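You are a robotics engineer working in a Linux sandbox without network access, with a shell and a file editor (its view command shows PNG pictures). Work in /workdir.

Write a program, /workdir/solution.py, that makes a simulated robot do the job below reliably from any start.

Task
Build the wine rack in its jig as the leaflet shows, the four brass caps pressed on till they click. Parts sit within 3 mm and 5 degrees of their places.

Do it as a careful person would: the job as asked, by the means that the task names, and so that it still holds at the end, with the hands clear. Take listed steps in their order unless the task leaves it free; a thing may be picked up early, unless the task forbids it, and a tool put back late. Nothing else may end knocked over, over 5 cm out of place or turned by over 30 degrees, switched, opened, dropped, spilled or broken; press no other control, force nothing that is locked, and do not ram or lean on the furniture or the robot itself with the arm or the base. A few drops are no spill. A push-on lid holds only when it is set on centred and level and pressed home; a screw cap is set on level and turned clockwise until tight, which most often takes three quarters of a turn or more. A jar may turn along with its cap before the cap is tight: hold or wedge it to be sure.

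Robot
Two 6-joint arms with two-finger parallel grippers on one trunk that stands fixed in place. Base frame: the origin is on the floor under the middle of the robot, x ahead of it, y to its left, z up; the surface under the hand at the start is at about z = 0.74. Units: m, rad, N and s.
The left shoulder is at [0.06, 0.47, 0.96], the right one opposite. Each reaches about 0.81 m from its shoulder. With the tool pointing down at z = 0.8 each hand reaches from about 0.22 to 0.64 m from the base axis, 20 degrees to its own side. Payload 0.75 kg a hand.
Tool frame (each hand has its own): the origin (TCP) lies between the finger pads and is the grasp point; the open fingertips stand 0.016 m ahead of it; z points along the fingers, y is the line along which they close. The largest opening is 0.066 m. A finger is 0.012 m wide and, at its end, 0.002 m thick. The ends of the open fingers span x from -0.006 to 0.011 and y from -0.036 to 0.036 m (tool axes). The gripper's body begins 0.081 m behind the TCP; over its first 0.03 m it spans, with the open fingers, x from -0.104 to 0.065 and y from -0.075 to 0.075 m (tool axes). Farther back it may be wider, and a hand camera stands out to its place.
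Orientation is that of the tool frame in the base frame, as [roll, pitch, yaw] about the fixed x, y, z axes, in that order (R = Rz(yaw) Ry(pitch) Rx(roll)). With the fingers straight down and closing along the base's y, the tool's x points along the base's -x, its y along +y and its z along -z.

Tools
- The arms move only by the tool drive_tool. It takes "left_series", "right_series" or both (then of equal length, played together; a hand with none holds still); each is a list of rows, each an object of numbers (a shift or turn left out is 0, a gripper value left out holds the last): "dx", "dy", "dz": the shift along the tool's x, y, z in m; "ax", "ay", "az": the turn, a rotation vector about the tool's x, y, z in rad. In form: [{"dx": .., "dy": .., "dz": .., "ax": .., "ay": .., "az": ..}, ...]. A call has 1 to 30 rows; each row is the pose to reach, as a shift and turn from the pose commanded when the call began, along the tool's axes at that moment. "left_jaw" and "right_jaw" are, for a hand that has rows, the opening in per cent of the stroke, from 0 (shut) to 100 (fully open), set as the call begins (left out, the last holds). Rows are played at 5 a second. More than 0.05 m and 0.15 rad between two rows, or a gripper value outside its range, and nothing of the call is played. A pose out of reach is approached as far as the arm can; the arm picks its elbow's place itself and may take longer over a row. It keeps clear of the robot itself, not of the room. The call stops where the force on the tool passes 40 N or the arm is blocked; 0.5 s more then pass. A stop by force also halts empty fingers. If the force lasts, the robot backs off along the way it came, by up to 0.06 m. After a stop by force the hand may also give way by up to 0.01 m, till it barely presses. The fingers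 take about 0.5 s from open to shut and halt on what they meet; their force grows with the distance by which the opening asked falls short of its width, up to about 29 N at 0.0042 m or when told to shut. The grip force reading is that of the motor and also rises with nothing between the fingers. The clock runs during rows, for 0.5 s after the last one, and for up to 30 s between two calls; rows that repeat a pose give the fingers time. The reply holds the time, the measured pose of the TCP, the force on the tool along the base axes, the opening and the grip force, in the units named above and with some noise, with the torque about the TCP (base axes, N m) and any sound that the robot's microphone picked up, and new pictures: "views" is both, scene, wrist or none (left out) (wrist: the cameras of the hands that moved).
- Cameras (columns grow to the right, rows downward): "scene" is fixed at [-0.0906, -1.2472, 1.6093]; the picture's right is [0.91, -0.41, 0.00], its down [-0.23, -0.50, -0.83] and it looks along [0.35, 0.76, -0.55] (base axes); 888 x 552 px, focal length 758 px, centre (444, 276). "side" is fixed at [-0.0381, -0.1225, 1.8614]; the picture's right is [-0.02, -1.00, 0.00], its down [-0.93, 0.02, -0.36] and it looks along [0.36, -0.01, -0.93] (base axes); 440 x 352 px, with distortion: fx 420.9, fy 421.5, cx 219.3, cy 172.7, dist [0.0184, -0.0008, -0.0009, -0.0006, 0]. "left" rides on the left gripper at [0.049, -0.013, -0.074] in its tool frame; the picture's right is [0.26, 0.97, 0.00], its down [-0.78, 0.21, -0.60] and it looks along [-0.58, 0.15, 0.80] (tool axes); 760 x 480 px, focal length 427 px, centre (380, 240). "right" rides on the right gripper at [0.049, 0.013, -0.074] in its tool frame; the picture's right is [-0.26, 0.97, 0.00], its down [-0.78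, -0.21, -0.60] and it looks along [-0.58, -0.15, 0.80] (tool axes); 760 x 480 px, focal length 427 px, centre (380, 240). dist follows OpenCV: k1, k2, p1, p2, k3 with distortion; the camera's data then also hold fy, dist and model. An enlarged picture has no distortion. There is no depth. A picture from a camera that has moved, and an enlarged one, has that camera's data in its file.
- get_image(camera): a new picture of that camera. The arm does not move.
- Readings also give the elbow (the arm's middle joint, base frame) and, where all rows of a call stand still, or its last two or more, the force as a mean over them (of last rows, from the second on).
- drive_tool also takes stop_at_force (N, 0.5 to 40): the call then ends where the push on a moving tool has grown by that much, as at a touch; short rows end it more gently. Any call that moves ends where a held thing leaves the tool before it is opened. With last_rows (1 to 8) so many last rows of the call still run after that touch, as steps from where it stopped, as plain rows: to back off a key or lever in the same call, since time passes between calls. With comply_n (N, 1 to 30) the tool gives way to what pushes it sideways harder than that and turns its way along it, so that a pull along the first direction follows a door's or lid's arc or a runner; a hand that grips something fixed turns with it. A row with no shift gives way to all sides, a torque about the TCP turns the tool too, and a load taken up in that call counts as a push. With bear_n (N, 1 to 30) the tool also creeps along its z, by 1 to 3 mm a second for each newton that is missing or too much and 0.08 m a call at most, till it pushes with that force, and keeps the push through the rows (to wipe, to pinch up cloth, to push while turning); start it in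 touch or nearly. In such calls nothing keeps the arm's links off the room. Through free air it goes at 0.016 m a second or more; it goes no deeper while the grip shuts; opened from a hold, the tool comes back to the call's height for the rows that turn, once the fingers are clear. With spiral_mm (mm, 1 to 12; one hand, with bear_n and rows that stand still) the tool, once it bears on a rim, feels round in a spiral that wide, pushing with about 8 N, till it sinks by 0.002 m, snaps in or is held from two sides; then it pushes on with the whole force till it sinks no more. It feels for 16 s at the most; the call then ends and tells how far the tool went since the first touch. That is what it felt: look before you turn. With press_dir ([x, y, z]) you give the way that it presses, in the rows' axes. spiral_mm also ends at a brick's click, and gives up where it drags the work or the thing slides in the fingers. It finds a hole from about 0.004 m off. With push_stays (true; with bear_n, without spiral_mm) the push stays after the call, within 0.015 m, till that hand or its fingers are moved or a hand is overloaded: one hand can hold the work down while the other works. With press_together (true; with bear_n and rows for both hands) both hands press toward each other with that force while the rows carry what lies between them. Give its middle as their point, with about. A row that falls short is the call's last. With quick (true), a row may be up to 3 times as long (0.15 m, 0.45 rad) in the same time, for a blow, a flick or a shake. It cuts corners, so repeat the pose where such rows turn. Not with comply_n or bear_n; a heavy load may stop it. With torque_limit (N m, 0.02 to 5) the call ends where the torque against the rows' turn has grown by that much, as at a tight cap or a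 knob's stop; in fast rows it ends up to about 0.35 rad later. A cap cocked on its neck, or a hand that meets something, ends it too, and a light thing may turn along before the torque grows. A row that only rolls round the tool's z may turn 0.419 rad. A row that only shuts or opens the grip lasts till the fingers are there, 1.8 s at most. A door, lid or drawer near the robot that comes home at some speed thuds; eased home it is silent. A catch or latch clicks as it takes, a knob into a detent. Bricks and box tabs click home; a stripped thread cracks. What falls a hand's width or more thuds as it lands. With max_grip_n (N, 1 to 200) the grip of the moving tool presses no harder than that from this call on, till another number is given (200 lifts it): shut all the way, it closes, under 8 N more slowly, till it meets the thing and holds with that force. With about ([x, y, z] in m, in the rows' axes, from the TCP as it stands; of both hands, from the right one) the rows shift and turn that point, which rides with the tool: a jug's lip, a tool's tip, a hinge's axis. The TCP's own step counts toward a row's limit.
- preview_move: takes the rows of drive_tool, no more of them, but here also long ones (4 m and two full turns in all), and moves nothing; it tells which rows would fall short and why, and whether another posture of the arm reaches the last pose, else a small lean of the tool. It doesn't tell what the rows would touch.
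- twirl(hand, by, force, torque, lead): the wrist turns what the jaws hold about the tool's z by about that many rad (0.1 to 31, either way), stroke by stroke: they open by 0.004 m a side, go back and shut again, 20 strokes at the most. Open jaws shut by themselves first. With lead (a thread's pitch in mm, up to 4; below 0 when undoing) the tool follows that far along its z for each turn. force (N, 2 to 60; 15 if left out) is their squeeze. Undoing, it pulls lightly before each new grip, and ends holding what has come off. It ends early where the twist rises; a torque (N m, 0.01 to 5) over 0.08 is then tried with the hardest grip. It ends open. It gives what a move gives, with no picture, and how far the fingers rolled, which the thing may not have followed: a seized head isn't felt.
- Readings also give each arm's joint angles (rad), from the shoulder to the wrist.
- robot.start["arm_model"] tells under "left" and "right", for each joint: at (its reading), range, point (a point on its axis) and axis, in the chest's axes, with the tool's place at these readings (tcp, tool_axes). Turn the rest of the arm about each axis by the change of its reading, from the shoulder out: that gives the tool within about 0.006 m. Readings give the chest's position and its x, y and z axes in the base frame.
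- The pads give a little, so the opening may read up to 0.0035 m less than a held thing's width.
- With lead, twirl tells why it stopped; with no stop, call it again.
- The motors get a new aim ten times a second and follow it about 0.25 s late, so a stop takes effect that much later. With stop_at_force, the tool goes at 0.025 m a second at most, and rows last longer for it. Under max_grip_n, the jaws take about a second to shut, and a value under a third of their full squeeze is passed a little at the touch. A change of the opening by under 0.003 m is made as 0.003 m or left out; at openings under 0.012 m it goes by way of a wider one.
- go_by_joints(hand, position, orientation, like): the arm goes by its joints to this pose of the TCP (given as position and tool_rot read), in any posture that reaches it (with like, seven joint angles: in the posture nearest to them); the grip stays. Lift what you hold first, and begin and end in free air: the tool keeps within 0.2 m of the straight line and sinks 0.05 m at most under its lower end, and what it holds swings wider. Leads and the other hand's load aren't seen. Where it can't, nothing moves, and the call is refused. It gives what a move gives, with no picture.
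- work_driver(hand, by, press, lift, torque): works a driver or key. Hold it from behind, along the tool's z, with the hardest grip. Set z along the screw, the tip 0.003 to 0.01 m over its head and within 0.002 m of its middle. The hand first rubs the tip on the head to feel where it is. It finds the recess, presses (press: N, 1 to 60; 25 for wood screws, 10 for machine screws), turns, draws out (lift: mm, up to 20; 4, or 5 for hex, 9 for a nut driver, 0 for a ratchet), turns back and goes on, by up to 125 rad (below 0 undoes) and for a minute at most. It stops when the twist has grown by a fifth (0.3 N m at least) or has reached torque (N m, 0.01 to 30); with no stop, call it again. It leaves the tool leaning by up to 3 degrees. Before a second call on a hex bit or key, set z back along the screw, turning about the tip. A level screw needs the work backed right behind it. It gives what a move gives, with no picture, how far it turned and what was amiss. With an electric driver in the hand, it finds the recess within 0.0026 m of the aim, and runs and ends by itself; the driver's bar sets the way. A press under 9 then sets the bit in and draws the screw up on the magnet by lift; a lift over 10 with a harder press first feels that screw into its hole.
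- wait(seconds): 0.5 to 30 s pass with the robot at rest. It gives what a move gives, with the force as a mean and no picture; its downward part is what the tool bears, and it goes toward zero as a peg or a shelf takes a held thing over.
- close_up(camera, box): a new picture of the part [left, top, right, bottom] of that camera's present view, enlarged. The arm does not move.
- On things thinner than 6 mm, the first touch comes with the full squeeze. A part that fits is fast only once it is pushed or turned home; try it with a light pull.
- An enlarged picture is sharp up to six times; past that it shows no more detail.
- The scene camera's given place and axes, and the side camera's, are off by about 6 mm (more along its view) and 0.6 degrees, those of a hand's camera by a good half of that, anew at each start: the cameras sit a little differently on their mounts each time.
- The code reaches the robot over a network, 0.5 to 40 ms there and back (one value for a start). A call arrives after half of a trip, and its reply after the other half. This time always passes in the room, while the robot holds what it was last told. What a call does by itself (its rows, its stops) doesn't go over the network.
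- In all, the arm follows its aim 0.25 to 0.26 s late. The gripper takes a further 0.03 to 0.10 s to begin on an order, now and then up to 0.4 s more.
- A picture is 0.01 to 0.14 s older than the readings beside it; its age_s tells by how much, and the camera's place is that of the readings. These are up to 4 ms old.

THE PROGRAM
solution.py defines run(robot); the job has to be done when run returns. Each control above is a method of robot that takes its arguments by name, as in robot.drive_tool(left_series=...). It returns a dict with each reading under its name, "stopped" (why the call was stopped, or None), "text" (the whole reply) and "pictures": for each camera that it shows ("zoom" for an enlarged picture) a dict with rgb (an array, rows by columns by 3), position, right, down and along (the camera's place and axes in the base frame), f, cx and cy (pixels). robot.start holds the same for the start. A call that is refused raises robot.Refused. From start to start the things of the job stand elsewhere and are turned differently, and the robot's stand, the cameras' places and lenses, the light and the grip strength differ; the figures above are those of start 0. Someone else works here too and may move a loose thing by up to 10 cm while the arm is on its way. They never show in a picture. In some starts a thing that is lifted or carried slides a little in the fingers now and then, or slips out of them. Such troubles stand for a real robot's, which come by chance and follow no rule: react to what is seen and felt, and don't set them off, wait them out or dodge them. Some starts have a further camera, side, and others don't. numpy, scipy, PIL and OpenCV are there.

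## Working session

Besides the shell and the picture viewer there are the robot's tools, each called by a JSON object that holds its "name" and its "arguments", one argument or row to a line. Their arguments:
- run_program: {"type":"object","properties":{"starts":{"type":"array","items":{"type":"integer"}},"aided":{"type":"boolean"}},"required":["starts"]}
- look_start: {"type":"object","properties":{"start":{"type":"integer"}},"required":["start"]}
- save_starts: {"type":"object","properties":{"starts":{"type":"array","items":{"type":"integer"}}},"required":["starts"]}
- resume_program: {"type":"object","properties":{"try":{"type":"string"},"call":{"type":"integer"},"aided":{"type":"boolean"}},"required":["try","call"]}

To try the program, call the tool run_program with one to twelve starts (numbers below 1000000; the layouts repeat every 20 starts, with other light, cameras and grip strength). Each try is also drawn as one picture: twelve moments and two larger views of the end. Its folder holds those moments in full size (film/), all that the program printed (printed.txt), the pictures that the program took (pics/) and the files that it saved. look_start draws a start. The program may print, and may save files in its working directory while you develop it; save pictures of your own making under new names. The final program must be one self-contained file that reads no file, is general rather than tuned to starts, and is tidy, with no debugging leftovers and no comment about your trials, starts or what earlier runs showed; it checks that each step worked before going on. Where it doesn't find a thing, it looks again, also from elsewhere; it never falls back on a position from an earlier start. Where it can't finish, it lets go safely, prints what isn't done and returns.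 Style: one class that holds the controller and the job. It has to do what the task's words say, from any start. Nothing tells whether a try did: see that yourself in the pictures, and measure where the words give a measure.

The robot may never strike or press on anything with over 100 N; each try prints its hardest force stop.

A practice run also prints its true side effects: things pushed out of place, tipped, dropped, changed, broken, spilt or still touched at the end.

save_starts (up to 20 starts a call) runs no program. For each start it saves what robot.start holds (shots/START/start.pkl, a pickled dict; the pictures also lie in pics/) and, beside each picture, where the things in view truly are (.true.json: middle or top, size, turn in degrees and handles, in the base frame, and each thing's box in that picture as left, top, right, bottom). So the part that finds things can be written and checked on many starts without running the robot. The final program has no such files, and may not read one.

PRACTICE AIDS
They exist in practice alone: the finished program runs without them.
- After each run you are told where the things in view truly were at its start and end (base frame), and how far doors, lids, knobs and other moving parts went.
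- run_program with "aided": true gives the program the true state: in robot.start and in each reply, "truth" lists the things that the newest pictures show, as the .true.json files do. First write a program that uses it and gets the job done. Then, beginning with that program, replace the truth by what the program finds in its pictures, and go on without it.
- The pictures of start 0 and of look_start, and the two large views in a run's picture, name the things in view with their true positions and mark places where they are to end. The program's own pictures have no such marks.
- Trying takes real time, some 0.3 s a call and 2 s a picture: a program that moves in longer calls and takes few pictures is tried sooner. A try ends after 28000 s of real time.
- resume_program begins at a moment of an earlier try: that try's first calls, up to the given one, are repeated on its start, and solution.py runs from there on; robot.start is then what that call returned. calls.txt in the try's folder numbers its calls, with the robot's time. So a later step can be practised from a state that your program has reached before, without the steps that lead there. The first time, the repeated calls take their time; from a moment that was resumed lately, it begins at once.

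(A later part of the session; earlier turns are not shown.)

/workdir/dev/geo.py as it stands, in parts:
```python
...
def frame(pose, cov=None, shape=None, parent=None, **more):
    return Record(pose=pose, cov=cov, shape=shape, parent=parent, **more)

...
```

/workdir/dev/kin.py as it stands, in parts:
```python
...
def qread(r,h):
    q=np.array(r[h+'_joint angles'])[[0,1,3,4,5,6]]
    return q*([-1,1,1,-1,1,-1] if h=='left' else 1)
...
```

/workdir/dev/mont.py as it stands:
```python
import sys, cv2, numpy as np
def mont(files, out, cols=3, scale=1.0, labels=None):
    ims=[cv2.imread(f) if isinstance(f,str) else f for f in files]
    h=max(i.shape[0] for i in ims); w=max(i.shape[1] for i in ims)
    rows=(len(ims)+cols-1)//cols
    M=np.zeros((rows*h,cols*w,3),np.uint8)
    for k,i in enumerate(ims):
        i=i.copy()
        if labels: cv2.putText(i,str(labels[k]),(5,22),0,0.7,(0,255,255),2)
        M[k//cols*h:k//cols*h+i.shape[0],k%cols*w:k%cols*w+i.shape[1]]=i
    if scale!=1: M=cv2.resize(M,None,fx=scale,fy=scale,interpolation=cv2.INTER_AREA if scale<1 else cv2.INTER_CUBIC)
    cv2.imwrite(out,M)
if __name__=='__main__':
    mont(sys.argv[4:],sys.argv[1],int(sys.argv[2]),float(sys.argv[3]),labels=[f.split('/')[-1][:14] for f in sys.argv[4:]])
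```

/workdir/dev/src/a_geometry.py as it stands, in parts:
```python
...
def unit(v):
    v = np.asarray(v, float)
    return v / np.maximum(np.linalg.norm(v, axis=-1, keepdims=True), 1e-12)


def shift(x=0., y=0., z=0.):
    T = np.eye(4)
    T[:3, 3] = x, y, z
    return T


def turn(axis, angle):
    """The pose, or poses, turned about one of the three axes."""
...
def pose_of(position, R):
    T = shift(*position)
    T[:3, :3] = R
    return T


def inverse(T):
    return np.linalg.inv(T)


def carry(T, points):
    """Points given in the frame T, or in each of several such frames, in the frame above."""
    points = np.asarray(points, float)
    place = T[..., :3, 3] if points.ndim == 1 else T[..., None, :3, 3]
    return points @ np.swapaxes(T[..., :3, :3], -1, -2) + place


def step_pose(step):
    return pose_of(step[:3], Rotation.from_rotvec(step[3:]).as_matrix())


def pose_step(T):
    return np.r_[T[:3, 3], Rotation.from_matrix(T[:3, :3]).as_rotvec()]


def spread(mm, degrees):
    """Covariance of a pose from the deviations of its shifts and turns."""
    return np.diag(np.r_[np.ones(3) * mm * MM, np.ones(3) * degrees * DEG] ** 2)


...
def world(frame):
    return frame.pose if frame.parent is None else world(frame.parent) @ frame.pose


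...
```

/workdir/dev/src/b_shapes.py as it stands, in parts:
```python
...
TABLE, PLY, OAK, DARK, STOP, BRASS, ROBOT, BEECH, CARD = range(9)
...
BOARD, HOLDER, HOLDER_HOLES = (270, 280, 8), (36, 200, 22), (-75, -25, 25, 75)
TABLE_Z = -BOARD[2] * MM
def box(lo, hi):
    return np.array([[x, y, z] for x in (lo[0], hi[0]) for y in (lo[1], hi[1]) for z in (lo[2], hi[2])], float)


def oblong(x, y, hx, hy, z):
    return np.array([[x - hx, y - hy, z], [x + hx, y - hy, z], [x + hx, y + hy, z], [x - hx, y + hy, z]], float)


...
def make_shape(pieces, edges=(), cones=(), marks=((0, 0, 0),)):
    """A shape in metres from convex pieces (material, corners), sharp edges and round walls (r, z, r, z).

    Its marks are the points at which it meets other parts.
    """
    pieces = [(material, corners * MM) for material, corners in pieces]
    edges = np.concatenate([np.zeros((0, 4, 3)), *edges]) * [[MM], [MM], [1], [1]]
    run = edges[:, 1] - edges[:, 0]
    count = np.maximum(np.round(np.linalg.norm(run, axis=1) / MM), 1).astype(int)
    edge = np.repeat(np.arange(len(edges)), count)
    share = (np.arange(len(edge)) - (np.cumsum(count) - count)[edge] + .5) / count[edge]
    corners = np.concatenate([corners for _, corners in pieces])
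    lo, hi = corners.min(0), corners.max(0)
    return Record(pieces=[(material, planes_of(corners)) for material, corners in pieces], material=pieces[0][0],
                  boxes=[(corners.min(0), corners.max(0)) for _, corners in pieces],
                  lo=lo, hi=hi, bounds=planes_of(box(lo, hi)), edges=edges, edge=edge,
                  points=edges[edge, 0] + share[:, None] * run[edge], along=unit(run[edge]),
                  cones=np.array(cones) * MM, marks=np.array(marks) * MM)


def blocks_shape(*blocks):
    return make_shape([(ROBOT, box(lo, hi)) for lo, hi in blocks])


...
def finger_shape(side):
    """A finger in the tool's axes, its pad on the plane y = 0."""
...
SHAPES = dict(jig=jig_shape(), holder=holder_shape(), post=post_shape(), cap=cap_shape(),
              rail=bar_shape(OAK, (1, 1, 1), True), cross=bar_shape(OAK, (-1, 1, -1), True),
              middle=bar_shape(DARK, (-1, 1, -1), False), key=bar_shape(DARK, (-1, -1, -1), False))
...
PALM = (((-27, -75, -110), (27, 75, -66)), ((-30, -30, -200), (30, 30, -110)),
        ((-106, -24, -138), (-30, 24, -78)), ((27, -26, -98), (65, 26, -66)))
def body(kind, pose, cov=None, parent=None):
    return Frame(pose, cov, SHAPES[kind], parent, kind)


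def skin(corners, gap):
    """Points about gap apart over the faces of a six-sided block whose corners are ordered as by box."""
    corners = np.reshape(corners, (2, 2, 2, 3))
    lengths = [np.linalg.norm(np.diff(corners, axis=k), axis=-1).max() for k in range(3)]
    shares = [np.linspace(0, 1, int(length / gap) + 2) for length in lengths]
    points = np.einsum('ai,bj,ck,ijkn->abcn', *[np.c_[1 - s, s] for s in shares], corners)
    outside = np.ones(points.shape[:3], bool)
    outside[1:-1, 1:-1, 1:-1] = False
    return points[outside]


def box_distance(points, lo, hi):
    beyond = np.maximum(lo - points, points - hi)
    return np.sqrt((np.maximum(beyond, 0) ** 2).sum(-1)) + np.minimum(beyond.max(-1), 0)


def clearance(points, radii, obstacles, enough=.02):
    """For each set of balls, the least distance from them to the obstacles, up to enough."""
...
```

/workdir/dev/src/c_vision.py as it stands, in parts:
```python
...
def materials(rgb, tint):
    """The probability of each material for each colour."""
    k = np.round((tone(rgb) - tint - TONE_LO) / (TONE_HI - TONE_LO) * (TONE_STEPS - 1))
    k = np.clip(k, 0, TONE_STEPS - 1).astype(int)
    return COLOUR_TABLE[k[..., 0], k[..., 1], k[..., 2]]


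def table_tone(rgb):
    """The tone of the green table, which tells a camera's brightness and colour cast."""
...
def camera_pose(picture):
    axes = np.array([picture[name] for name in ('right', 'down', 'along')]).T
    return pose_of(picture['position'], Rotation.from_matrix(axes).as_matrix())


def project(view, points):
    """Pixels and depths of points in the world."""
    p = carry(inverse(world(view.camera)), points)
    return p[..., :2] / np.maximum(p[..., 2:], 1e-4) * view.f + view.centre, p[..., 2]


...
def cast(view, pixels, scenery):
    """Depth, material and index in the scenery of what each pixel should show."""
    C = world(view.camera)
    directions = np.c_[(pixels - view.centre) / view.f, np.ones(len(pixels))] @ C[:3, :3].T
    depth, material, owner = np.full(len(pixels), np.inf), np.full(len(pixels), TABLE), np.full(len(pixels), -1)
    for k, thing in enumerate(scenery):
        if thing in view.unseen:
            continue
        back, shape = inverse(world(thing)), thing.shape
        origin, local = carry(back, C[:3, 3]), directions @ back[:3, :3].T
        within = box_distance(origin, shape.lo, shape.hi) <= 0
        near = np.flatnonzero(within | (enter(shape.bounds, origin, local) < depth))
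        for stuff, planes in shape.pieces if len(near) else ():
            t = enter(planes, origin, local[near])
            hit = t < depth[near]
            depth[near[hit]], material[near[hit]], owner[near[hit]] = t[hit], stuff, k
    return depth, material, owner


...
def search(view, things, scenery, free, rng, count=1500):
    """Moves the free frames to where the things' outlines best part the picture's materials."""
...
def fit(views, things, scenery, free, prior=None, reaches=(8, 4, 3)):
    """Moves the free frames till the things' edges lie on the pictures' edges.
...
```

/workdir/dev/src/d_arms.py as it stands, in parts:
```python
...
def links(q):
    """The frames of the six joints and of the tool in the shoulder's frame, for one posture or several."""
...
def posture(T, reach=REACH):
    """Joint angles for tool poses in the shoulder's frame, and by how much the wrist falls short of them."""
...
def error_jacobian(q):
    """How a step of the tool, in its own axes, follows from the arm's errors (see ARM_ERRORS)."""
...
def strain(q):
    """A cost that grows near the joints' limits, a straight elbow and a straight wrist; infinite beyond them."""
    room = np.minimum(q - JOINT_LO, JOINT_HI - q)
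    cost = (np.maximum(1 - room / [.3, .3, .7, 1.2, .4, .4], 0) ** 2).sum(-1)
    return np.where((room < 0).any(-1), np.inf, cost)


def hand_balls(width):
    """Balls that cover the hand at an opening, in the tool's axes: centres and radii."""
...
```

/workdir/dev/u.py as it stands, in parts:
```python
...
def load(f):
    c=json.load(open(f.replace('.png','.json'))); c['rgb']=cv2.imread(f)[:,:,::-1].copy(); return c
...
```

```bash
cd /workdir/dev/src; python - <<'EOF'
s=open('c_vision.py').read()
s=s.replace("""    for k, thing in enumerate(scenery):
        if thing in view.unseen:
            continue
""","""    for k, thing in enumerate(scenery + view.blinds):
""")
s+='''def pixel_grid(view, gap):
    x, y = np.meshgrid(*[np.arange(n // gap) * gap + (gap - 1) / 2 for n in view.size])
    return np.c_[x.ravel(), y.ravel()], x.shape


def filled(views, thing, scenery):
    """How much of what should show the thing has its colour, from 0 to 1."""
    chances = [np.zeros(1)]
    for view in views:
        pixel, depth = project(view, carry(world(thing), thing.shape.filling))
        pixel = pixel[(depth > .02) & (pixel > 0).all(1) & (pixel < view.size - 2).all(1)]
        _, material, owner = cast(view, pixel, scenery)
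        shows = owner == scenery.index(thing)
        column, row = (pixel[shows] / 2).astype(int).T
        chances.append(view.chance[row, column, material[shows]])
    return np.concatenate(chances).mean()


MAP_CELL = 2 * MM
MAP_GRID = np.stack(np.meshgrid(np.arange(-.4, .44, MAP_CELL), np.arange(-.7, .7, MAP_CELL), indexing='ij'), -1)


def table_map(views, scenery, z):
    """The materials as seen from above at height z, leaving out what the scenery explains or hides."""
    points = np.dstack([MAP_GRID, np.full(MAP_GRID.shape[:2], z)])
    total, weights = 0, 1e-6
    for view in views:
        pixels, size = pixel_grid(view, 4)
        free = (cast(view, pixels, scenery)[2] < 0).reshape(size).astype(np.float32)
        pixel, depth = project(view, points)
        at = (pixel + .5).astype(np.float32)
        sight = points - world(view.camera)[:3, 3]
        weight = cv2.remap(cv2.erode(free, None), at / 4 - .5, None, cv2.INTER_NEAREST) * (depth > .02)
        weight = (weight * sight[..., 2] ** 6 / (sight ** 2).sum(-1) ** 4).astype(np.float32)[..., None]
        total, weights = total + weight * cv2.remap(view.chance, at / 2 - .5, None, cv2.INTER_LINEAR), weights + weight
    return total / weights


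def oblongs(inside, around, length, width, yaws, count):
    """The likeliest places in a map for an oblong of one material amid another: scores and poses, best first."""
    n = int(np.hypot(length, width) / 2 * MM / MAP_CELL) + 8
    offsets = np.mgrid[-n:n + 1, -n:n + 1].transpose(1, 2, 0) * MAP_CELL / MM
    best, best_yaw, cores = np.zeros(inside.shape), np.zeros(inside.shape, int), []
    for k, yaw in enumerate(yaws):
        beyond = (np.abs(offsets @ turn(2, yaw)[:2, :2]) - [length / 2, width / 2]).max(-1)
        core, rim = beyond < -2, (beyond > 3) & (beyond < 11)
        score = (cv2.filter2D(inside, -1, core / core.sum(), borderType=cv2.BORDER_CONSTANT)
                 * (.3 + .7 * cv2.filter2D(around, -1, rim / rim.sum(), borderType=cv2.BORDER_CONSTANT)))
        best_yaw[score > best], best = k, np.maximum(best, score)
        cores.append(np.argwhere(core) - n)
    peaks = np.argwhere((best == cv2.dilate(best, np.ones((7, 7)))) & (best > .1))
    found, taken = [], np.zeros(inside.shape, bool)
    for i, j in peaks[np.argsort(-best[tuple(peaks.T)])][:20 * count]:
        cells = tuple(np.clip(cores[best_yaw[i, j]] + [i, j], 0, np.array(inside.shape) - 1).T)
        if taken[cells].mean() < .15:
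            taken[cells] = True
            found.append((best[i, j], shift(*MAP_GRID[i, j]) @ turn(2, yaws[best_yaw[i, j]])))
    return found[:count]


'''
open('c_vision.py','w').write(s)
s=open('b_shapes.py').read()
s=s.replace("""                  cones=np.array(cones) * MM, marks=np.array(marks) * MM)""","""                  filling=skin(box(lo + (hi - lo) / 8, hi - (hi - lo) / 8), min(hi - lo) / 3 + 2 * MM),
                  cones=np.array(cones) * MM, marks=np.array(marks) * MM)""")
i=s.index('def skin('); j=s.index('def box_distance'); skin=s[i:j]; s=s[:i]+s[j:]
s=s.replace('def oblong(',skin+'def oblong(',1)
open('b_shapes.py','w').write(s)
EOF
cat > e_control.py <<'EOF'
# ---------------------------------------------------------------- the controller and the job

class RackBuilder:
    def __init__(self, robot):
        self.robot = robot
        self.rng = np.random.default_rng(0)
        self.jig = body('jig', shift())
        self.holder = None
        self.fixtures, self.loose, self.built = [], [], []
        self.table = Frame(shift(z=TABLE_Z), shape=blocks_shape(((-1000, -1000, -200), (1000, 1000, 0))))
        self.unseen = [Frame(shift(), shape=blocks_shape(((-200, -700, 0), (450, 700, 150))))]
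        self.arms = [self.make_arm(name) for name in ('left', 'right')]
        self.read(robot.start)

    # ------------------------------------------------------------ the arms

    def make_arm(self, name):
        """An arm's record. Its hand is the frame that the camera is fixed in, its jaws are the true tool frame."""
        start = self.robot.start
        shoulder = np.add(start['chest position'], start['arm_model'][name]['point'][1])
        hand = Frame(shift())
        jaws = Frame(shift(), spread(2.5, .35), parent=hand)
        mount = inverse(self.reading(start, name)) @ camera_pose(start['pictures'][name])
        return Record(name=name, shoulder=shift(*shoulder), stand=shift(*shoulder - [.44, 0, .74 - TABLE_Z]),
                      errors=np.zeros(24), cov=np.diag(ARM_ERRORS ** 2), friction=FRICTION.copy(),
                      q=np.zeros(6), aim=None, width=0, tint=None, held=None,
                      hand=hand, jaws=jaws, camera=Frame(mount, parent=hand), grip=Frame(shift(), parent=jaws),
                      fingers=[Frame(shift(), None, finger_shape(side), jaws) for side in (-1, 1)],
                      palm=Frame(shift(), None, blocks_shape(*PALM), jaws),
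                      forearm=Frame(shift(), shape=blocks_shape(((-330, -30, -30), (30, 30, 30)))),
                      upper_arm=Frame(shift(), shape=blocks_shape(((-30, -35, 0), (60, 35, 330)))),
                      base=Frame(shift(), shape=blocks_shape(((-300, -550, -400), (120, 550, -120)),
                                                             ((-70, -70, -120), (70, 70, 30)))))

    @staticmethod
    def reading(reply, name):
        R = Rotation.from_euler('xyz', reply[name + '_tool_rot']).as_matrix()
        return pose_of(reply[name + '_position'], R)

    def other(self, arm):
        return self.arms[arm is self.arms[0]]

    def read(self, reply):
        for arm in self.arms:
            arm.width = reply[arm.name + '_width']
            self.set_joints(arm, self.reading(reply, arm.name))

    def set_joints(self, arm, read_pose):
        q = posture(inverse(arm.shoulder) @ read_pose, .6057)[0]
        kept = np.r_[np.ones(18), np.full(6, np.exp(-.05 - np.abs(q - arm.q).sum() / .4))]
        arm.errors *= kept
        arm.cov = arm.cov * np.outer(kept, kept) + np.diag((1 - kept ** 2) * ARM_ERRORS ** 2)
        arm.q = q
        self.pose_arm(arm)

    def pose_arm(self, arm):
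        """Brings the arm's frames into line with its joints and with what is known of its errors."""
        frames, J = self.true_links(arm, arm.q), error_jacobian(arm.q + arm.errors[:6])
        arm.upper_arm.pose, arm.forearm.pose, arm.hand.pose = frames[1], frames[3], frames[6]
        arm.hand.cov = J @ arm.cov @ J.T
        arm.base.pose = arm.stand @ step_pose(arm.errors[6:12])
        for finger, side in zip(arm.fingers, (-1, 1)):
            finger.pose = shift(y=side * arm.width / 2)

    @staticmethod
    def true_links(arm, q):
        frames = [arm.stand @ step_pose(arm.errors[6:12]) @ T for T in links(q + arm.errors[:6])]
        return frames[:6] + [frames[6] @ step_pose(arm.errors[12:18] + arm.errors[18:])]

    def jaws_at(self, arm, q):
        return self.true_links(arm, q)[6] @ arm.jaws.pose

    @staticmethod
    def joints_for(arm, jaws):
        """The joint readings that put the jaws at these poses, and by how much the arm falls short."""
        tool = step_pose(arm.errors[12:18] + arm.errors[18:]) @ arm.jaws.pose
        q, short = posture(inverse(arm.base.pose) @ jaws @ inverse(tool))
        return q - arm.errors[:6], short

    def learn(self, arm, expected, cov):
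        """Takes a hand pose found in pictures into the estimate of the arm's errors."""
        gain = arm.cov @ error_jacobian(arm.q + arm.errors[:6]).T @ np.linalg.inv(arm.hand.cov)
        arm.errors += gain @ pose_step(inverse(expected) @ arm.hand.pose)
        arm.cov -= gain @ (arm.hand.cov - cov) @ gain.T
        self.pose_arm(arm)

    def sync(self, arm):
        """Makes the robot's command the pose that the arm is in."""
        T = arm.shoulder @ links(arm.q)[6]
        arm.aim = arm.q.copy()
        self.read(self.robot.go_by_joints(hand=arm.name, position=T[:3, 3].tolist(),
                                          orientation=Rotation.from_matrix(T[:3, :3]).as_euler('xyz').tolist()))

    def play(self, arm, aims, **options):
        """Commands these joint angles one after the other; gives the last reply."""
        if arm.aim is None:
            self.sync(arm)
        rows = [arm.aim]
        for aim in aims:
            step = pose_step(inverse(links(rows[-1])[6]) @ links(aim)[6])
            count = int(max(np.linalg.norm(step[:3]) / .045, np.linalg.norm(step[3:]) / .135)) + 1
            rows += list(np.linspace(rows[-1], aim, count + 1)[1:])
        for first in range(1, len(rows), 20):
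            poses = inverse(links(arm.aim)[6]) @ links(rows[first:first + 20])[6]
            series = [dict(zip(('dx', 'dy', 'dz', 'ax', 'ay', 'az'), pose_step(T).tolist())) for T in poses]
            reply = self.robot.drive_tool(**{arm.name + '_series': series}, **options)
            self.read(reply)
            arm.aim = None if reply['stopped'] else rows[first:first + 20][-1]
            if reply['stopped']:
                break
        return reply

    def drive(self, arm, path, learning=True, **options):
        """Leads the joints through the path, each commanded ahead by its friction, and lets them rest there."""
        q, lead, side, aims = arm.q, arm.friction.mean(0), np.full(6, -1), []
        for goal in path:
            moves = np.abs(goal - q) > 6e-4
            side, q = np.where(moves, goal > q, side), np.where(moves, goal, q)
            lead = np.where(moves, arm.friction[side, np.arange(6)], lead)
            aims.append(q + lead)
        reply = self.play(arm, aims + [aims[-1], q + arm.friction.mean(0)], **options)
        if learning and not reply['stopped']:
            for joint in np.flatnonzero(side >= 0):
                arm.friction[side[joint], joint] += .7 * np.clip(q - arm.q, -.008, .008)[joint]
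            arm.friction = np.sort(np.clip(arm.friction, FRICTION - .02, FRICTION + .02), 0)
        return reply

    def set_jaws(self, arm, width):
        options = {arm.name + '_jaw': float(np.clip(width / .066 * 100, 0, 100))}
        return self.play(arm, [arm.q if arm.aim is None else arm.aim] * 3, **options)

    def line(self, arm, goal, gap=.01):
        """The path that takes the jaws straight to a pose."""
        now = world(arm.jaws)
        step = pose_step(inverse(now) @ goal)
        count = int(max(np.linalg.norm(step[:3]) / gap, np.linalg.norm(step[3:]) / (4 * gap))) + 1
        return self.joints_for(arm, np.array([now @ step_pose(step * k / count) for k in range(1, count + 1)]))[0]

    def miss(self, arm, goal):
        """How far the fingertips, or the held part's marks, are from where this pose of the jaws puts them."""
        points = np.array([[0, 0, .016]])
        if arm.held:
            points = carry(arm.grip.pose @ arm.held.pose, arm.held.shape.marks)
        return carry(goal, points) - carry(world(arm.jaws), points)

    def settle(self, arm, goal, within=.5 * MM, tries=5):
        """Goes straight to a pose and corrects till it is there; tells whether it is."""
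        for _ in range(tries):
            if self.drive(arm, self.line(arm, goal))['stopped']:
                return False
            if np.linalg.norm(self.miss(arm, goal) * [1, 1, .6], axis=1).max() < within:
                return True
        return np.linalg.norm(self.miss(arm, goal), axis=1).max() < 4 * within

    # ------------------------------------------------------------ keeping clear

    def things(self):
        return self.fixtures + self.built + self.loose + [arm.held for arm in self.arms if arm.held]

    @staticmethod
    def parts_of(arm):
        return arm.fingers + [arm.palm, arm.forearm, arm.upper_arm]

    def obstacles(self):
        return [self.table] + self.fixtures + self.built + self.loose + self.unseen + [arm.base for arm in self.arms]

    def room(self, arm, q, width, obstacles, load=None, enough=.02):
        """For each posture, the least distance of the hand, the forearm and a load from the obstacles."""
        points, radii = hand_balls(width)
        if load is not None:
            cover = np.concatenate([skin(box(*limits), .016) for limits in load.shape.boxes])
            points = np.r_[points, carry(arm.grip.pose @ load.pose, cover)]
            radii = np.r_[radii, np.zeros(len(cover))]
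        frames = self.true_links(arm, q)
        forearm = carry(frames[3], np.outer(np.linspace(-FOREARM, 0, 9), [1, 0, 0]))
        return clearance(np.concatenate([carry(frames[6] @ arm.jaws.pose, points), forearm], 1),
                         np.r_[radii, np.full(9, .042)], obstacles, enough)

    def route(self, arm, goal, width):
        """A clear path of the joints to a posture: up, across and down; None if there is none."""
        obstacles, rival = self.obstacles(), self.parts_of(self.other(arm))
        rival += [self.other(arm).held] if self.other(arm).held else []
        ends = self.jaws_at(arm, np.array([arm.q, goal]))
        best, most = None, 0
        for extra in (0, .03, .06, .1, .15, .2, .26):
            raised = [shift(z=ends[:, 2, 3].max() + extra - T[2, 3]) @ T for T in ends]
            stops = [arm.q, *np.clip(self.joints_for(arm, np.array(raised))[0], JOINT_LO, JOINT_HI), goal]
            path = []
            for a, b in zip(stops, stops[1:]):
                step = pose_step(inverse(links(a)[6]) @ links(b)[6])
                count = max(np.linalg.norm(step[:3]) / .015, np.abs(b - a).max() / .055)
                path += list(np.linspace(a, b, int(count) + 2)[1:]) if count > .2 else []
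            path = np.array(path + [goal])
            room = np.minimum(self.room(arm, path, width, obstacles, arm.held),
                              self.room(arm, path, width, rival, arm.held, .04) - .02)
            away = np.linalg.norm(self.jaws_at(arm, path)[:, None, :3, 3] - ends[:, :3, 3], axis=2).min(1)
            spare = (room - np.minimum(.2 * away - .004, .012)).min()
            if spare > 0:
                return path
            if room[away > .01].min(initial=1) > most:
                best, most = path, room[away > .01].min(initial=1)
        return best if most > .004 else None

    def travel(self, arm, goal, width=None):
        """Takes the arm to a posture, the other arm making way if need be; tells whether it got there."""
        width = max(arm.width, width or 0)
        path = self.route(arm, goal, width)
        if path is None and self.make_way(self.other(arm)):
            path = self.route(arm, goal, width)
        if path is None:
            return False
        options = {} if arm.held else {arm.name + '_jaw': float(min(width / .066 * 100, 100))}
        rows = np.r_[path[:1], path[2:-2:2], path[-2:]]
        if self.drive(arm, rows, **options)['stopped']:
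            return False
        if np.abs(arm.q - goal).max() > .06:
            self.sync(arm)
        return np.abs(arm.q - goal).max() <= .06

    def make_way(self, arm):
        """Folds the arm away on its own side."""
        rest = np.array([.15 if arm.name == 'right' else -.15, -.45, 2.1, 0, 1.3, np.clip(arm.q[5], -1.5, 1.5)])
        path = self.route(arm, rest, arm.width) if np.abs(arm.q - rest).max() > .1 else None
        return path is not None and not self.drive(arm, np.r_[path[:1], path[2:-2:2], path[-2:]])['stopped']

    # ------------------------------------------------------------ looking

    def picture(self, arm, focus=None, zoom=1):
        """A view from a hand's camera, enlarged about a point of the world if one is given."""
        if focus is None:
            picture = self.robot.get_image(camera=arm.name)['pictures'][arm.name]
        else:
            whole = self.robot.start['pictures'][arm.name]
            size = np.array(whole['rgb'].shape[1::-1])
            lens = Record(camera=arm.camera, f=whole['f'], centre=np.array([whole['cx'], whole['cy']]))
            half = size / zoom / 2
            middle = np.clip(project(lens, focus)[0], half, size - half)
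            corners = np.r_[middle - half, middle + half].round().astype(int).tolist()
            picture = self.robot.close_up(camera=arm.name, box=corners)['pictures']['zoom']
        self.set_joints(arm, camera_pose(picture) @ inverse(arm.camera.pose))
        rgb = picture['rgb'].astype(np.float32)
        if arm.tint is None:
            arm.tint = table_tone(rgb)
        chance = materials(cv2.resize(rgb, None, fx=.5, fy=.5, interpolation=cv2.INTER_AREA), arm.tint)
        return Record(rgb=rgb, chance=chance, tint=arm.tint, arm=arm, camera=arm.camera, f=picture['f'],
                      centre=np.array([picture['cx'], picture['cy']]) - .5, size=np.array(rgb.shape[1::-1]),
                      blinds=arm.fingers + self.parts_of(self.other(arm)))

    @staticmethod
    def freeze(view):
        """The view as it is now, no longer following the arms."""
        return Record(**{**vars(view), 'camera': Frame(world(view.camera)),
                         'blinds': [Frame(world(part), shape=part.shape) for part in view.blinds]})

    def viewpoints(self, arm, eyes, target):
        """Clear postures in which the camera looks at the target from one of the eyes, the handiest first."""
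        along = unit(target - np.asarray(eyes))
        right = unit(np.cross(along, [0, 1, .01]))
        sights = np.array([pose_of(eye, np.c_[r, np.cross(a, r), a]) for eye, r, a in zip(eyes, right, along)])
        cameras = sights[:, None] @ turn(2, np.arange(18) * 20 * DEG) @ turn(0, -12 * DEG)
        q, short = self.joints_for(arm, cameras @ inverse(arm.camera.pose) @ arm.jaws.pose)
        cost = strain(q) + .05 * np.abs(q - arm.q).sum(-1) + np.where(short > 0, np.inf, 0)
        use = np.argsort(cost, 1)[:, :3]
        q, cost = np.take_along_axis(q, use[..., None], 1).reshape(-1, 6), np.take_along_axis(cost, use, 1).ravel()
        q = q[np.argsort(cost)[:np.isfinite(cost).sum()]]
        return q[self.room(arm, q, .066, self.obstacles(), enough=.03) > .025] if len(q) else q

    def look_from(self, arm, eye, target):
        """A view of the target from about the eye, or None if the arm can't get there."""
        toward = unit((arm.base.pose[:3, 3] - eye) * [1, 1, 0])
        for back in np.arange(0, .2, .04):
            for q in self.viewpoints(arm, [eye + back * toward], target)[:2]:
                if self.travel(arm, q, .066):
                    return self.picture(arm)
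        return None

    def locate(self, view):
        """Finds the hand that took the view by the things that are known, and learns from it."""
        arm, things = view.arm, self.things()
        expected = arm.hand.pose
        for attempt in range(4):
            arm.hand.pose = expected
            for _ in range(2 if attempt or np.trace(arm.hand.cov[:3, :3]) > (3 * MM) ** 2 else 0):
                search(view, things, things, [arm.hand], self.rng)
            result = fit([view], things, things, [arm.hand], [expected], (10, 6, 4, 3))
            if result.support > .45 and result.found.sum() > 40:
                self.learn(arm, expected, result.cov[arm.hand])
                return True
        arm.hand.pose = expected
        return False

    def locate_jaws(self, view):
        """Finds the fingers in their own camera's view."""
        arm = view.arm
        expected = arm.jaws.pose
        if np.trace(arm.jaws.cov[:3, :3]) > (2 * MM) ** 2:
            search(view, arm.fingers, [], [arm.jaws], self.rng)
        arm.camera.parent = hand = Frame(arm.hand.pose)
        result = fit([view], arm.fingers, [], [arm.jaws], [expected], (10, 6, 4))
        arm.camera.parent = arm.hand
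        if result.support > .3:
            arm.jaws.cov = result.cov[arm.jaws] + spread(.2, .03)
        else:
            arm.jaws.pose = expected

EOF
sed -i '/arm.camera.parent = hand = Frame/d; /^        arm.camera.parent = arm.hand$/d' e_control.py
cat > f_survey.py <<'EOF'
    # ------------------------------------------------------------ finding things

    def find_jig(self):
        """Finds the jig, makes it the world's origin and locates both hands by it."""
        for x, y in ((-.1, .17), (-.02, .13), (-.14, .26)):
            views = [self.look_from(arm, np.array([x, side * y, .42]), np.array([x + .1, side * .06, 0]))
                     for arm, side in zip(self.arms, (1, -1))]
            views = [view for view in views if view]
            for view in views:
                self.locate_jaws(view)
            chance = table_map(views, [], 0)
            yaws = np.arange(-40, 41, 5) * DEG
            for _, pose in oblongs(chance[..., PLY], chance[..., TABLE], *BOARD[:2], yaws, 1):
                self.fixtures = [self.jig]
                self.move_origin(pose)
                if sum(self.locate(view) for view in views):
                    return
                self.move_origin(inverse(pose))
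                self.fixtures = []
        raise RuntimeError('the jig is not to be seen')

    def move_origin(self, pose):
        self.unseen[0].pose = inverse(pose) @ self.unseen[0].pose
        for arm in self.arms:
            arm.stand = inverse(pose) @ arm.stand
            self.pose_arm(arm)

    def tour(self, stations):
        """Views of the table from stations on the left (eye x, y, z and target x, y), mirrored on the right."""
        views = []
        for arm, side in zip(self.arms, (1, -1)):
            self.make_way(self.other(arm))
            for x, y, z, tx, ty in stations:
                view = self.look_from(arm, np.array([x, side * y, z]), np.array([tx, side * ty, 0]))
                if view:
                    self.locate_jaws(view)
                    self.locate(view)
                    views.append(self.freeze(view))
        return views

EOF
cat > z_end.py <<'EOF'

def run(robot):
    RackBuilder(robot).run()
EOF
cat > ../mk.sh <<'EOF'
#!/bin/sh
cd /workdir/dev && cat src/[a-z]_*.py > rack.py
EOF
chmod +x ../mk.sh; ../mk.sh; cd ..; cat > t1.py <<'EOF'
import time; t=time.time()
from rack import *
print('import',time.time()-t)
import pickle,kin
np.set_printoptions(precision=4,suppress=True,linewidth=160)
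st=pickle.load(open('../shots/0/start.pkl','rb'))
B=RackBuilder(Record(start=st))
for a in B.arms:
    print(a.q,kin.qread(st,a.name)); print(pose_step(inverse(a.shoulder@links(a.q)[6])@B.reading(st,a.name)))
    J=error_jacobian(a.q); T0=a.hand.pose; 
    for k in range(24):
        a.errors[:]=0; a.errors[k]=1e-5; d=pose_step(inverse(T0)@B.true_links(a,a.q)[6])/1e-5; assert np.abs(d-J[:,k]).max()<1e-3,k
    a.errors[:]=np.random.randn(24)*.01; B.pose_arm(a); print(B.joints_for(a,B.jaws_at(a,a.q))[0]-a.q); a.errors[:]=0; B.pose_arm(a)
print(len(hand_balls(.03)[0]),{k:len(s.filling) for k,s in SHAPES.items()})
t=time.time(); q=B.viewpoints(B.arms[1],[np.array([-.1,-.17,.42])],np.array([0,-.06,0])); print(q,time.time()-t)
t=time.time(); p=B.route(B.arms[1],q[0],.066); print(None if p is None else len(p),time.time()-t)
EOF
python t1.py
```

```text
import 1.9545271396636963
[-0.9149  0.3531  1.3663 -0.0007  1.4361 -0.9153] [-0.916  0.353  1.368 -0.     1.433 -0.915]
[ 0.  0. -0.  0. -0.  0.]
[ 0.  0.  0.  0. -0. -0.]
[0.7174 0.1645 1.4218 0.0007 1.5693 0.7128] [0.717 0.164 1.424 0.    1.567 0.712]
[-0.  0.  0. -0. -0. -0.]
[ 0. -0.  0.  0.  0. -0.]
572 {'jig': 2238, 'holder': 184, 'post': 114, 'cap': 44, 'rail': 202, 'cross': 202, 'middle': 202, 'key': 202}
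[[0.5867 0.1877 1.3112 0.4592 1.5307 0.7621]
 [0.5604 0.0798 1.4928 0.5285 1.3466 1.0133]
 [0.6337 0.2897 1.1302 0.3664 1.6974 0.5149]] 0.0077784061431884766
14 0.017662525177001953
```

```bash
cd /workdir/dev; cat > w_survey.py <<'EOF'

import pickle, time
def pack(view):
    d=dict(vars(view)); d['rgb']=cv2.imencode('.png',view.rgb.astype(np.uint8))[1]; d.pop('chance'); d['arm']=view.arm.name
    d['camera']=world(view.camera); d['blinds']=[world(b) for b in view.blinds]; return d
class Dev(RackBuilder):
    def locate(self,view):
        e=view.arm.hand.pose; t=time.process_time(); ok=super().locate(view); d=pose_step(inverse(e)@view.arm.hand.pose)
        print(view.arm.name[0],'locate',ok,(d[:3]/MM).round(1),(d[3:]/DEG).round(2),'jaws',(view.arm.jaws.pose[:3,3]/MM).round(1),round(time.process_time()-t,1),file=self.f,flush=True); return ok
    def run(self):
        self.f=open('dbg.txt','w')
        self.find_jig()
        views=self.tour([(-.12,.12,.30,0,0),(-.12,.28,.36,-.08,.28),(.04,.30,.36,.1,.3),(.1,.14,.34,.17,.1)])
        pickle.dump(([pack(v) for v in views],[{k:v for k,v in vars(a).items() if isinstance(v,np.ndarray)}|dict(jaws_pose=a.jaws.pose,mount=a.camera.pose) for a in self.arms]),open('survey.pkl','wb'))
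        if SERVO:
          for arm,side in zip(self.arms[::-1],(-1,1)):
            self.make_way(self.other(arm))
            for yaw,tilt in ((0,0),(1.57,0),(0,.5),(-1.57,side*.5)):
                goal=shift(-.06,side*.1+.06*(side>0),.2)@turn(2,yaw)@turn(1,np.pi-tilt)
                q,short=self.joints_for(arm,goal)
                if short>0 or not self.travel(arm,q,.03): print('no',short,file=self.f); continue
                for dz,n in ((0,4),(-.02,3),(-.025,1),(-.03,1),(-.035,1),(-.04,2)):
                    g=shift(z=dz)@goal; out=[(self.miss(arm,g)[0]/MM).round(1)] if dz==0 else []
                    for k in range(n):
                        self.drive(arm,self.line(arm,g)); out.append((self.miss(arm,g)[0]/MM).round(1))
                    if n>1: self.read(self.robot.wait(seconds=2)); out+=['w',(self.miss(arm,g)[0]/MM).round(1)]
                    print(dz,*out,(pose_step(inverse(g)@world(arm.jaws))[3:]/DEG).round(2),file=self.f,flush=True)
                print((arm.friction*1e3).round(0).tolist(),file=self.f)
SERVO=True
def run(robot): Dev(robot).run()
EOF
cat > use.sh <<'EOF'
#!/bin/sh
cd /workdir/dev && ./mk.sh && cat rack.py $1 > ../solution.py
EOF
chmod +x use.sh; ./use.sh w_survey.py
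```

```text
(no output)
```

{"name": "run_program", "arguments": {
  "starts": [0]
}}

```text
start 0: the program ran to its end; ended at 265 s after 159 calls; force stops 0; side effects: none; picture: runs/007_start0/film.png
truly, at the start (base frame, m): oak rail middle [0.27, 0.169, 0.749], turned -92.0 degrees; oak rail middle [0.338, -0.46, 0.749], turned -91.0 degrees; oak cross bar middle [0.435, -0.45, 0.749], turned -92.0 degrees; oak cross bar middle [0.394, 0.183, 0.749], turned -93.0 degrees; dark cross bar middle [0.487, 0.136, 0.749], turned -91.0 degrees; dark key bar middle [0.6, -0.488, 0.749], turned 95.0 degrees; oak rail middle [0.33, 0.168, 0.749], turned -98.0 degrees; oak rail middle [0.273, -0.402, 0.749], turned -86.0 degrees; oak cross bar middle [0.388, -0.428, 0.749], turned -90.0 degrees; oak cross bar middle [0.442, 0.164, 0.749], turned -91.0 degrees; dark cross bar middle [0.494, -0.43, 0.749], turned -84.0 degrees; dark key bar middle [0.536, 0.136, 0.749], turned -92.0 degrees; oak post middle [0.598, 0.04, 0.819], turned 90.0 degrees; oak post middle [0.598, -0.01, 0.819], turned 90.0 degrees; oak post middle [0.598, -0.06, 0.819], turned 90.0 degrees; oak post middle [0.598, -0.11, 0.819], turned 90.0 degrees
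truly, at the end (base frame, m): oak rail middle [0.27, 0.169, 0.749], turned -92.0 degrees; oak rail middle [0.338, -0.46, 0.749], turned -91.0 degrees; oak cross bar middle [0.435, -0.45, 0.749], turned -92.0 degrees; oak cross bar middle [0.394, 0.183, 0.749], turned -93.0 degrees; dark cross bar middle [0.487, 0.136, 0.749], turned -91.0 degrees; dark key bar middle [0.6, -0.488, 0.749], turned 95.0 degrees; oak rail middle [0.33, 0.168, 0.749], turned -98.0 degrees; oak rail middle [0.273, -0.402, 0.749], turned -86.0 degrees; oak cross bar middle [0.388, -0.428, 0.749], turned -90.0 degrees; oak cross bar middle [0.442, 0.164, 0.749], turned -91.0 degrees; dark cross bar middle [0.494, -0.43, 0.749], turned -84.0 degrees; dark key bar middle [0.536, 0.136, 0.749], turned -92.0 degrees; oak post middle [0.598, 0.04, 0.819], turned 90.0 degrees; oak post middle [0.598, -0.01, 0.819], turned 90.0 degrees; oak post middle [0.598, -0.06, 0.819], turned 90.0 degrees; oak post middle [0.598, -0.11, 0.819], turned 90.0 degrees
```

```bash
cd /workdir/runs/007_start0; cat dbg.txt | sed 's/  */ /g'; ls pics; cd ../../dev; python mont.py m1.png 3 0.6 $(ls ../runs/007_start0/pics/*{left,right}.png | sort | tail -10)
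```

```text
l locate True [14.6 1.3 6.4] [-1.12 3.14 2.41] jaws [-0.8 1.2 -2.7] 0.2
r locate True [14.1 -8.4 -1.8] [-1.14 -0.74 -3.38] jaws [2.6 1. 1.6] 0.3
l locate True [-6.9 -2.7 1.5] [-0.27 -0.24 0.08] jaws [-0.9 1.2 -2.4] 0.4
l locate True [-0.8 0.7 -0.4] [-0.14 -0.22 -0.02] jaws [-0.9 1.3 -2.4] 0.0
l locate False [0. 0. 0.] [-0. -0. -0.] jaws [-0.9 1.3 -2.4] 0.1
l locate True [-3.4 -1.1 -0.8] [0.19 0. 0.16] jaws [-0.9 1.3 -2.4] 0.2
r locate True [0.4 2.4 0.8] [-0.21 -0.05 0.18] jaws [2.6 1.1 1.7] 0.4
r locate True [-0.2 -1.3 0.5] [ 0.13 -0. 0.02] jaws [2.6 1. 1.7] 0.2
r locate False [0. 0. 0.] [-0. 0. 0.] jaws [2.6 1. 1.7] 0.1
r locate True [-0.2 -1.5 -0.2] [ 0.03 -0.06 -0. ] jaws [2.6 1.1 1.7] 0.0
0 [-1.8 -3. -6. ] [-1.3 -1.3 -2.9] [ 0.6 0.3 -0.1] [-0.2 -0.2 -0.9] [1. 0.9 0.2] w [1. 0.9 0.1] [-0.03 0.29 -0.12]
-0.02 [-0.8 0.3 0.1] [1.3 0.7 0. ] [-1.6 0.1 0.2] w [-1.4 -0. 0.2] [-0. -0.29 -0.14]
-0.025 [-0.4 -0.2 -0.4] [-0.02 0.17 0.14]
-0.03 [ 1.1 -0.4 0.4] [-0.12 -0.24 -0.13]
-0.035 [ 1. -0.8 -1.4] [-0.06 -0.12 0.04]
-0.04 [-1. -1.3 1.4] [0.4 0. 2.5] w [0.6 0.1 2.5] [0.33 0.29 0.05]
[[-7.0, -32.0, -13.0, -2.0, -4.0, -9.0], [0.0, -1.0, 6.0, 6.0, 1.0, 1.0]]
0 [-0.7 -0.2 1.1] [1.1 0.9 3.1] [-0.1 0.8 1.4] [0.1 1. 0.1] [ 0.4 1.4 -0.1] w [-0.3 1.1 -0.3] [ 0.07 -0.06 -0.01]
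-0.02 [-1.3 -0.4 -0.8] [-0.3 -0.7 0.7] [-0. 1.4 0.7] w [-0.3 1.1 0.3] [-0.1 -0.06 0.3 ]
-0.025 [-0.5 -1. -1. ] [ 0.19 -0.05 -0.21]
-0.03 [-1. 0.4 -0.7] [ 0.07 -0.11 0.19]
-0.035 [1.1 1.6 0.3] [-0.1 0.06 0.09]
-0.04 [-0.5 -0.1 -0.2] [-0.5 0. -0.2] w [-0.7 -0.1 -0.6] [ 0.08 -0.1 0.03]
[[-2.0, -37.0, -18.0, -3.0, -6.0, -5.0], [5.0, -2.0, 8.0, 4.0, 3.0, 8.0]]
0 [ 0.5 -0.5 -0.2] [ 0.1 -0.5 -2.2] [-0.3 0.2 -0.2] [ 0.9 -0.3 0.3] [ 0.4 0.8 -0.1] w [ 0.1 -0.1 -0.6] [ 0.08 -0.15 -0.08]
-0.02 [2.2 0.8 0.5] [-0.1 0.3 -0.2] [ 0.6 -0.5 0.7] w [ 0.4 -0.6 0.3] [ 0.1 0.02 -0.16]
-0.025 [-0.8 0.6 -0.1] [-0.02 0. 0.14]
-0.03 [-0.6 0.3 0.7] [ 0.08 0.12 -0.21]
-0.035 [-0.7 -0.8 -0.6] [-0.21 -0.07 0.2 ]
-0.04 [ 1.1 0.2 -0.6] [-0.9 0.4 0.1] w [-0.9 0.4 -0. ] [ 0.1 -0.11 -0.2 ]
[[-1.0, -35.0, -15.0, -5.0, -4.0, 0.0], [5.0, 4.0, 3.0, -3.0, -0.0, 10.0]]
0 [ 0.6 -0.4 1.5] [-0.6 0.5 -0.4] [-0.8 -0. -0.6] [-0. -0. 1.1] [-0.2 0.4 1.1] w [0.6 0.6 0.2] [ 0.02 -0.11 -0.1 ]
-0.02 [ 0.3 0.6 -1.1] [-0.6 0.4 -0.6] [ 0.6 -0.1 -0.3] w [ 0.3 0.1 -0.6] [ 0.06 -0.06 0.02]
-0.025 [0.6 0.4 0.1] [-0.07 -0.07 0.28]
-0.03 [-0.1 1.4 1.1] [ 0.1 -0.08 -0.07]
-0.035 [ 0. -0.3 -0.6] [-0.02 0.14 -0.07]
-0.04 [-0.2 0.1 -0.8] [ 1. -0. 1.] w [ 0.6 -0.2 0.7] [ 0.02 -0.2 -0.11]
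[[-0.0, -35.0, -13.0, 1.0, -3.0, -2.0], [3.0, 5.0, -0.0, 5.0, -1.0, 3.0]]
0 [1.1 0.2 5.5] [0.9 1. 5.1] [ 0.6 -0.4 3.8] [ 0. -1.4 -0.1] [-1.7 1.5 -2.3] w [-1.6 1.3 -2.3] [ 0.43 -0.29 0.05]
-0.02 [-1.4 0.7 -0.5] [-0.3 -0.5 -0.1] [ 1.6 -2. 1.9] w [ 1.6 -1.7 1.1] [-0.24 0.3 -0.01]
-0.025 [ 0.2 -0.2 -1.2] [ 0.15 -0. -0. ]
-0.03 [-0.3 -0.4 -1. ] [ 0.03 -0.23 -0.02]
-0.035 [ 1.3 -1.4 -1.9] [-0.08 0.12 -0.03]
-0.04 [ 1.1 -1.4 1.4] [-0.9 1.7 -1. ] w [-0.9 1.8 -1.3] [ 0.43 -0.18 -0.02]
[[-4.0, -47.0, -12.0, -1.0, -5.0, -5.0], [5.0, 2.0, -10.0, 2.0, 11.0, 0.0]]
0 [ 0.3 0.5 -0.9] [-1.4 -0. 0.1] [-0.3 -0.3 -0.2] [-0.3 -0.2 -0. ] [ 0.9 -1.2 2.1] w [ 0.7 -0.9 1.7] [-0.25 -0.33 0.15]
-0.02 [-1.3 0.5 -0.5] [-0.1 -0.9 -0.7] [ 1.2 -1.9 1.2] w [ 1.1 -1.9 0.3] [-0.24 -0.17 -0. ]
-0.025 [ 0.3 0.5 -2.1] [ 0.18 0.33 -0.03]
-0.03 [ 0.1 -0.9 0.5] [-0.05 0.05 -0.14]
-0.035 [ 1.2 -1.1 2.5] [-0.11 -0.01 -0.04]
-0.04 [ 0.6 -0.2 -3.4] [0.3 0.1 6.5] w [ 0.4 -0. 6.1] [-0.35 -0.52 -0.03]
[[-4.0, -46.0, -16.0, -1.0, -0.0, -4.0], [3.0, 3.0, -12.0, 2.0, 8.0, 2.0]]
0 [-0.4 1.1 -2.5] [-0.2 0.8 -1.1] [ 0.2 -0.9 -0.8] [0. 0.1 0.4] [-0.6 -0.1 -1.8] w [-0.6 -0.2 -1.6] [-0.05 -0.1 -0.45]
-0.02 [ 0.3 -0.2 2.3] [ 0.8 -0.3 1.4] [-0.2 -0.2 0.6] w [ 0.1 -0.5 1. ] [ 0.08 -0.05 -0.18]
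-0.025 [ 0.9 -0.8 2.1] [-0.02 0.18 0.26]
-0.03 [0.1 0.3 2.5] [0.03 0.15 0.15]
-0.035 [-0.8 -0. 0.1] [-0.03 0.15 0.24]
-0.04 [-0.6 0.8 -0.9] [-0.6 -0.7 -1.3] w [-0.5 -0.6 -1.6] [-0.21 -0.02 -0.06]
[[-5.0, -46.0, -16.0, -1.0, -2.0, -7.0], [3.0, -4.0, -2.0, 8.0, 7.0, 4.0]]
0 [-0.7 -1.4 -0.7] [-0.1 -0.1 -0.5] [ 0.3 -0.8 0.9] [ 0. 0.2 -0.8] [-0.2 -0.3 1.8] w [-0. -0.2 1.2] [-0.02 0. 0.04]
-0.02 [ 0.4 -0.4 -1.1] [ 0.4 -0.2 2.5] [ 0.7 -0.6 1.1] w [ 0.8 -0.4 0.8] [ 0.08 0.16 -0.08]
-0.025 [ 1.1 0.6 -2.1] [ 0.07 -0.4 0.26]
-0.03 [-0.2 0.3 -0.1] [-0.01 0.13 0. ]
-0.035 [ 0.6 -0. -1.1] [-0.24 0.2 -0.31]
-0.04 [ 1. -0.8 -1.4] [-0.3 1.3 0.9] w [-0.5 1.4 0.4] [ 0.04 -0.04 -0.06]
[[-4.0, -44.0, -13.0, -10.0, -9.0, -8.0], [4.0, -1.0, -7.0, 6.0, 7.0, 5.0]]
000_left.json
000_left.png
000_right.json
000_right.png
000_scene.json
000_scene.png
000_side.json
000_side.png
003_left.json
003_left.png
007_right.json
007_right.png
011_left.json
011_left.png
014_left.json
014_left.png
016_left.json
016_left.png
019_left.json
019_left.png
024_right.json
024_right.png
027_right.json
027_right.png
029_right.json
029_right.png
032_right.json
032_right.png
```

View /workdir/dev/m1.png

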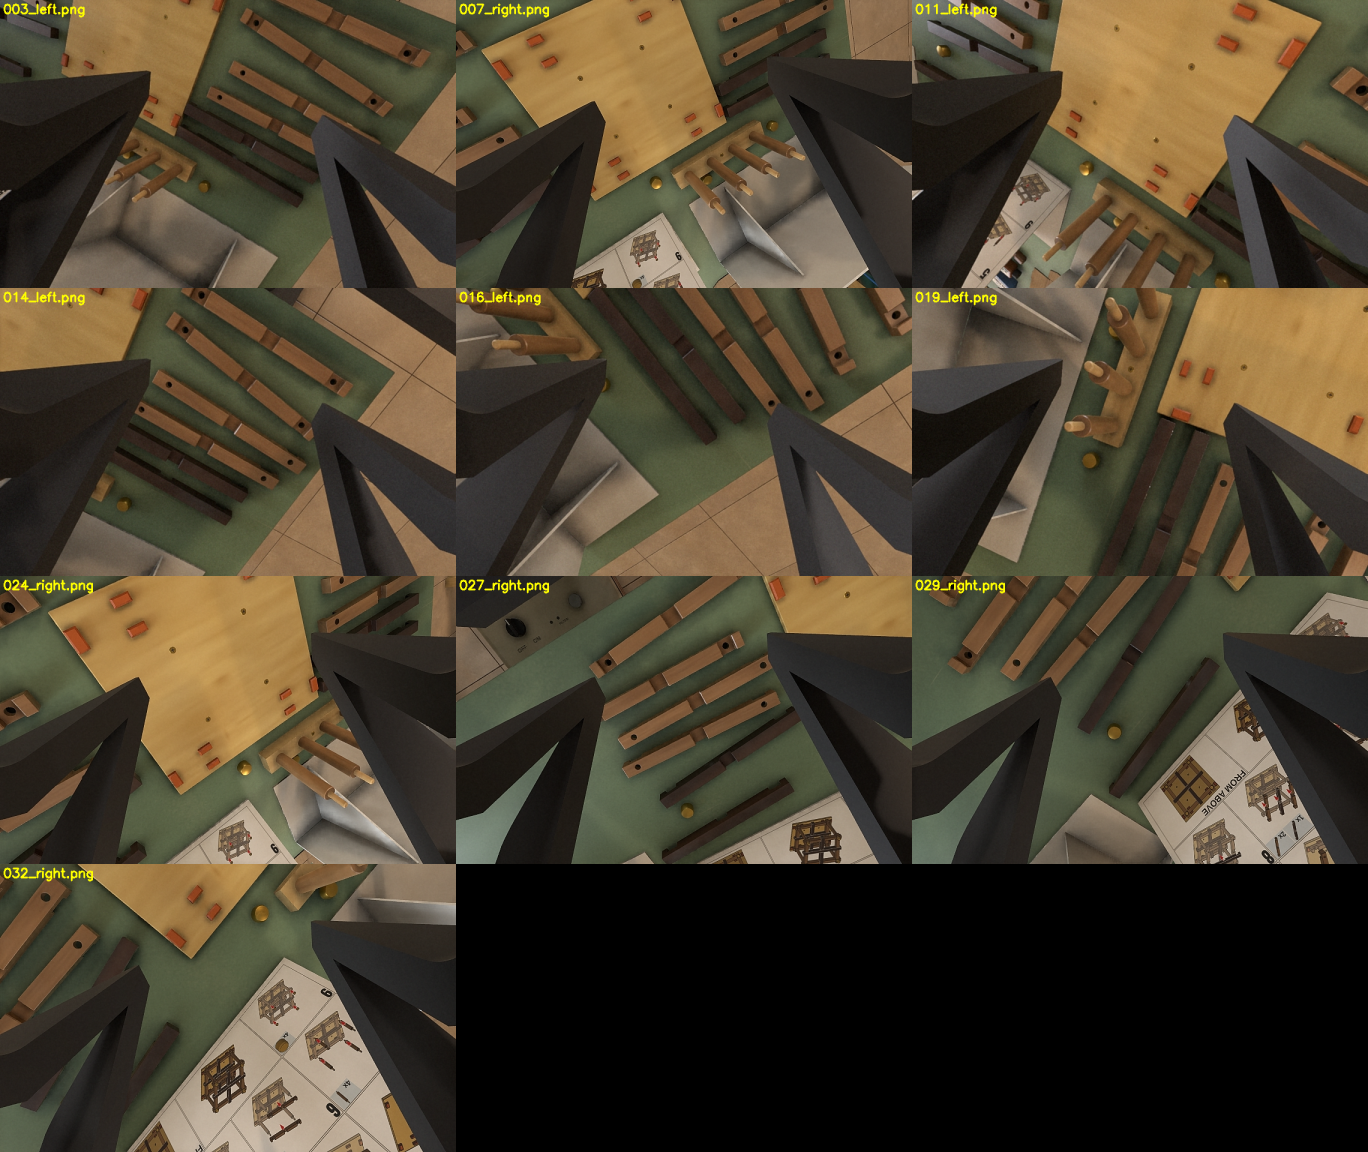

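```bash
cd /workdir/dev; cat > w_id.py <<'EOF'

import pickle, time, sys
sys.path.insert(0,'/workdir/dev'); import kin
class Dev(RackBuilder):
    def run(self):
        log=[]
        def do(arm,aims,tag):
            r=self.play(arm,aims); log.append((arm.name,tag,np.array(aims),arm.q.copy(),kin.qread(r,arm.name),r['time'],r[arm.name+'_elbow'],r[arm.name+'_position']))
        for arm,side in zip(self.arms[::-1],(-1,1)):
            self.make_way(self.other(arm))
            goal=shift(0,side*.1,.2)@turn(2,1)@turn(1,np.pi-.3)
            q,short=self.joints_for(arm,goal); self.travel(arm,q,.03)
            c=FRICTION.mean(0); h=(FRICTION[1]-FRICTION[0])/2
            for sgn in (1,-1):
                q0=arm.q.copy(); do(arm,[q0+c]*4,'A')
                for k in range(30): do(arm,[q0+c+sgn*(np.maximum(h-.008,0)+k*.001)],'A')
                for k in range(3): do(arm,[arm.aim]*3,'A')
            for n in (1,2,5):
                for d in (0,.004,.008):
                    for sgn in (1,1,-1,-1):
                        q0=arm.q.copy(); do(arm,[q0+c+sgn*(h+d)]*n+[q0+c]*2,('B',n,d,sgn))
        pickle.dump(log,open('id.pkl','wb'))
def run(robot): Dev(robot).run()
EOF
./use.sh w_id.py; python -c "import matplotlib; print(matplotlib.__version__)"
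```

```text
Traceback (most recent call last):
  File "<string>", line 1, in <module>
    import matplotlib; print(matplotlib.__version__)
    ^^^^^^^^^^^^^^^^^
ModuleNotFoundError: No module named 'matplotlib'
```

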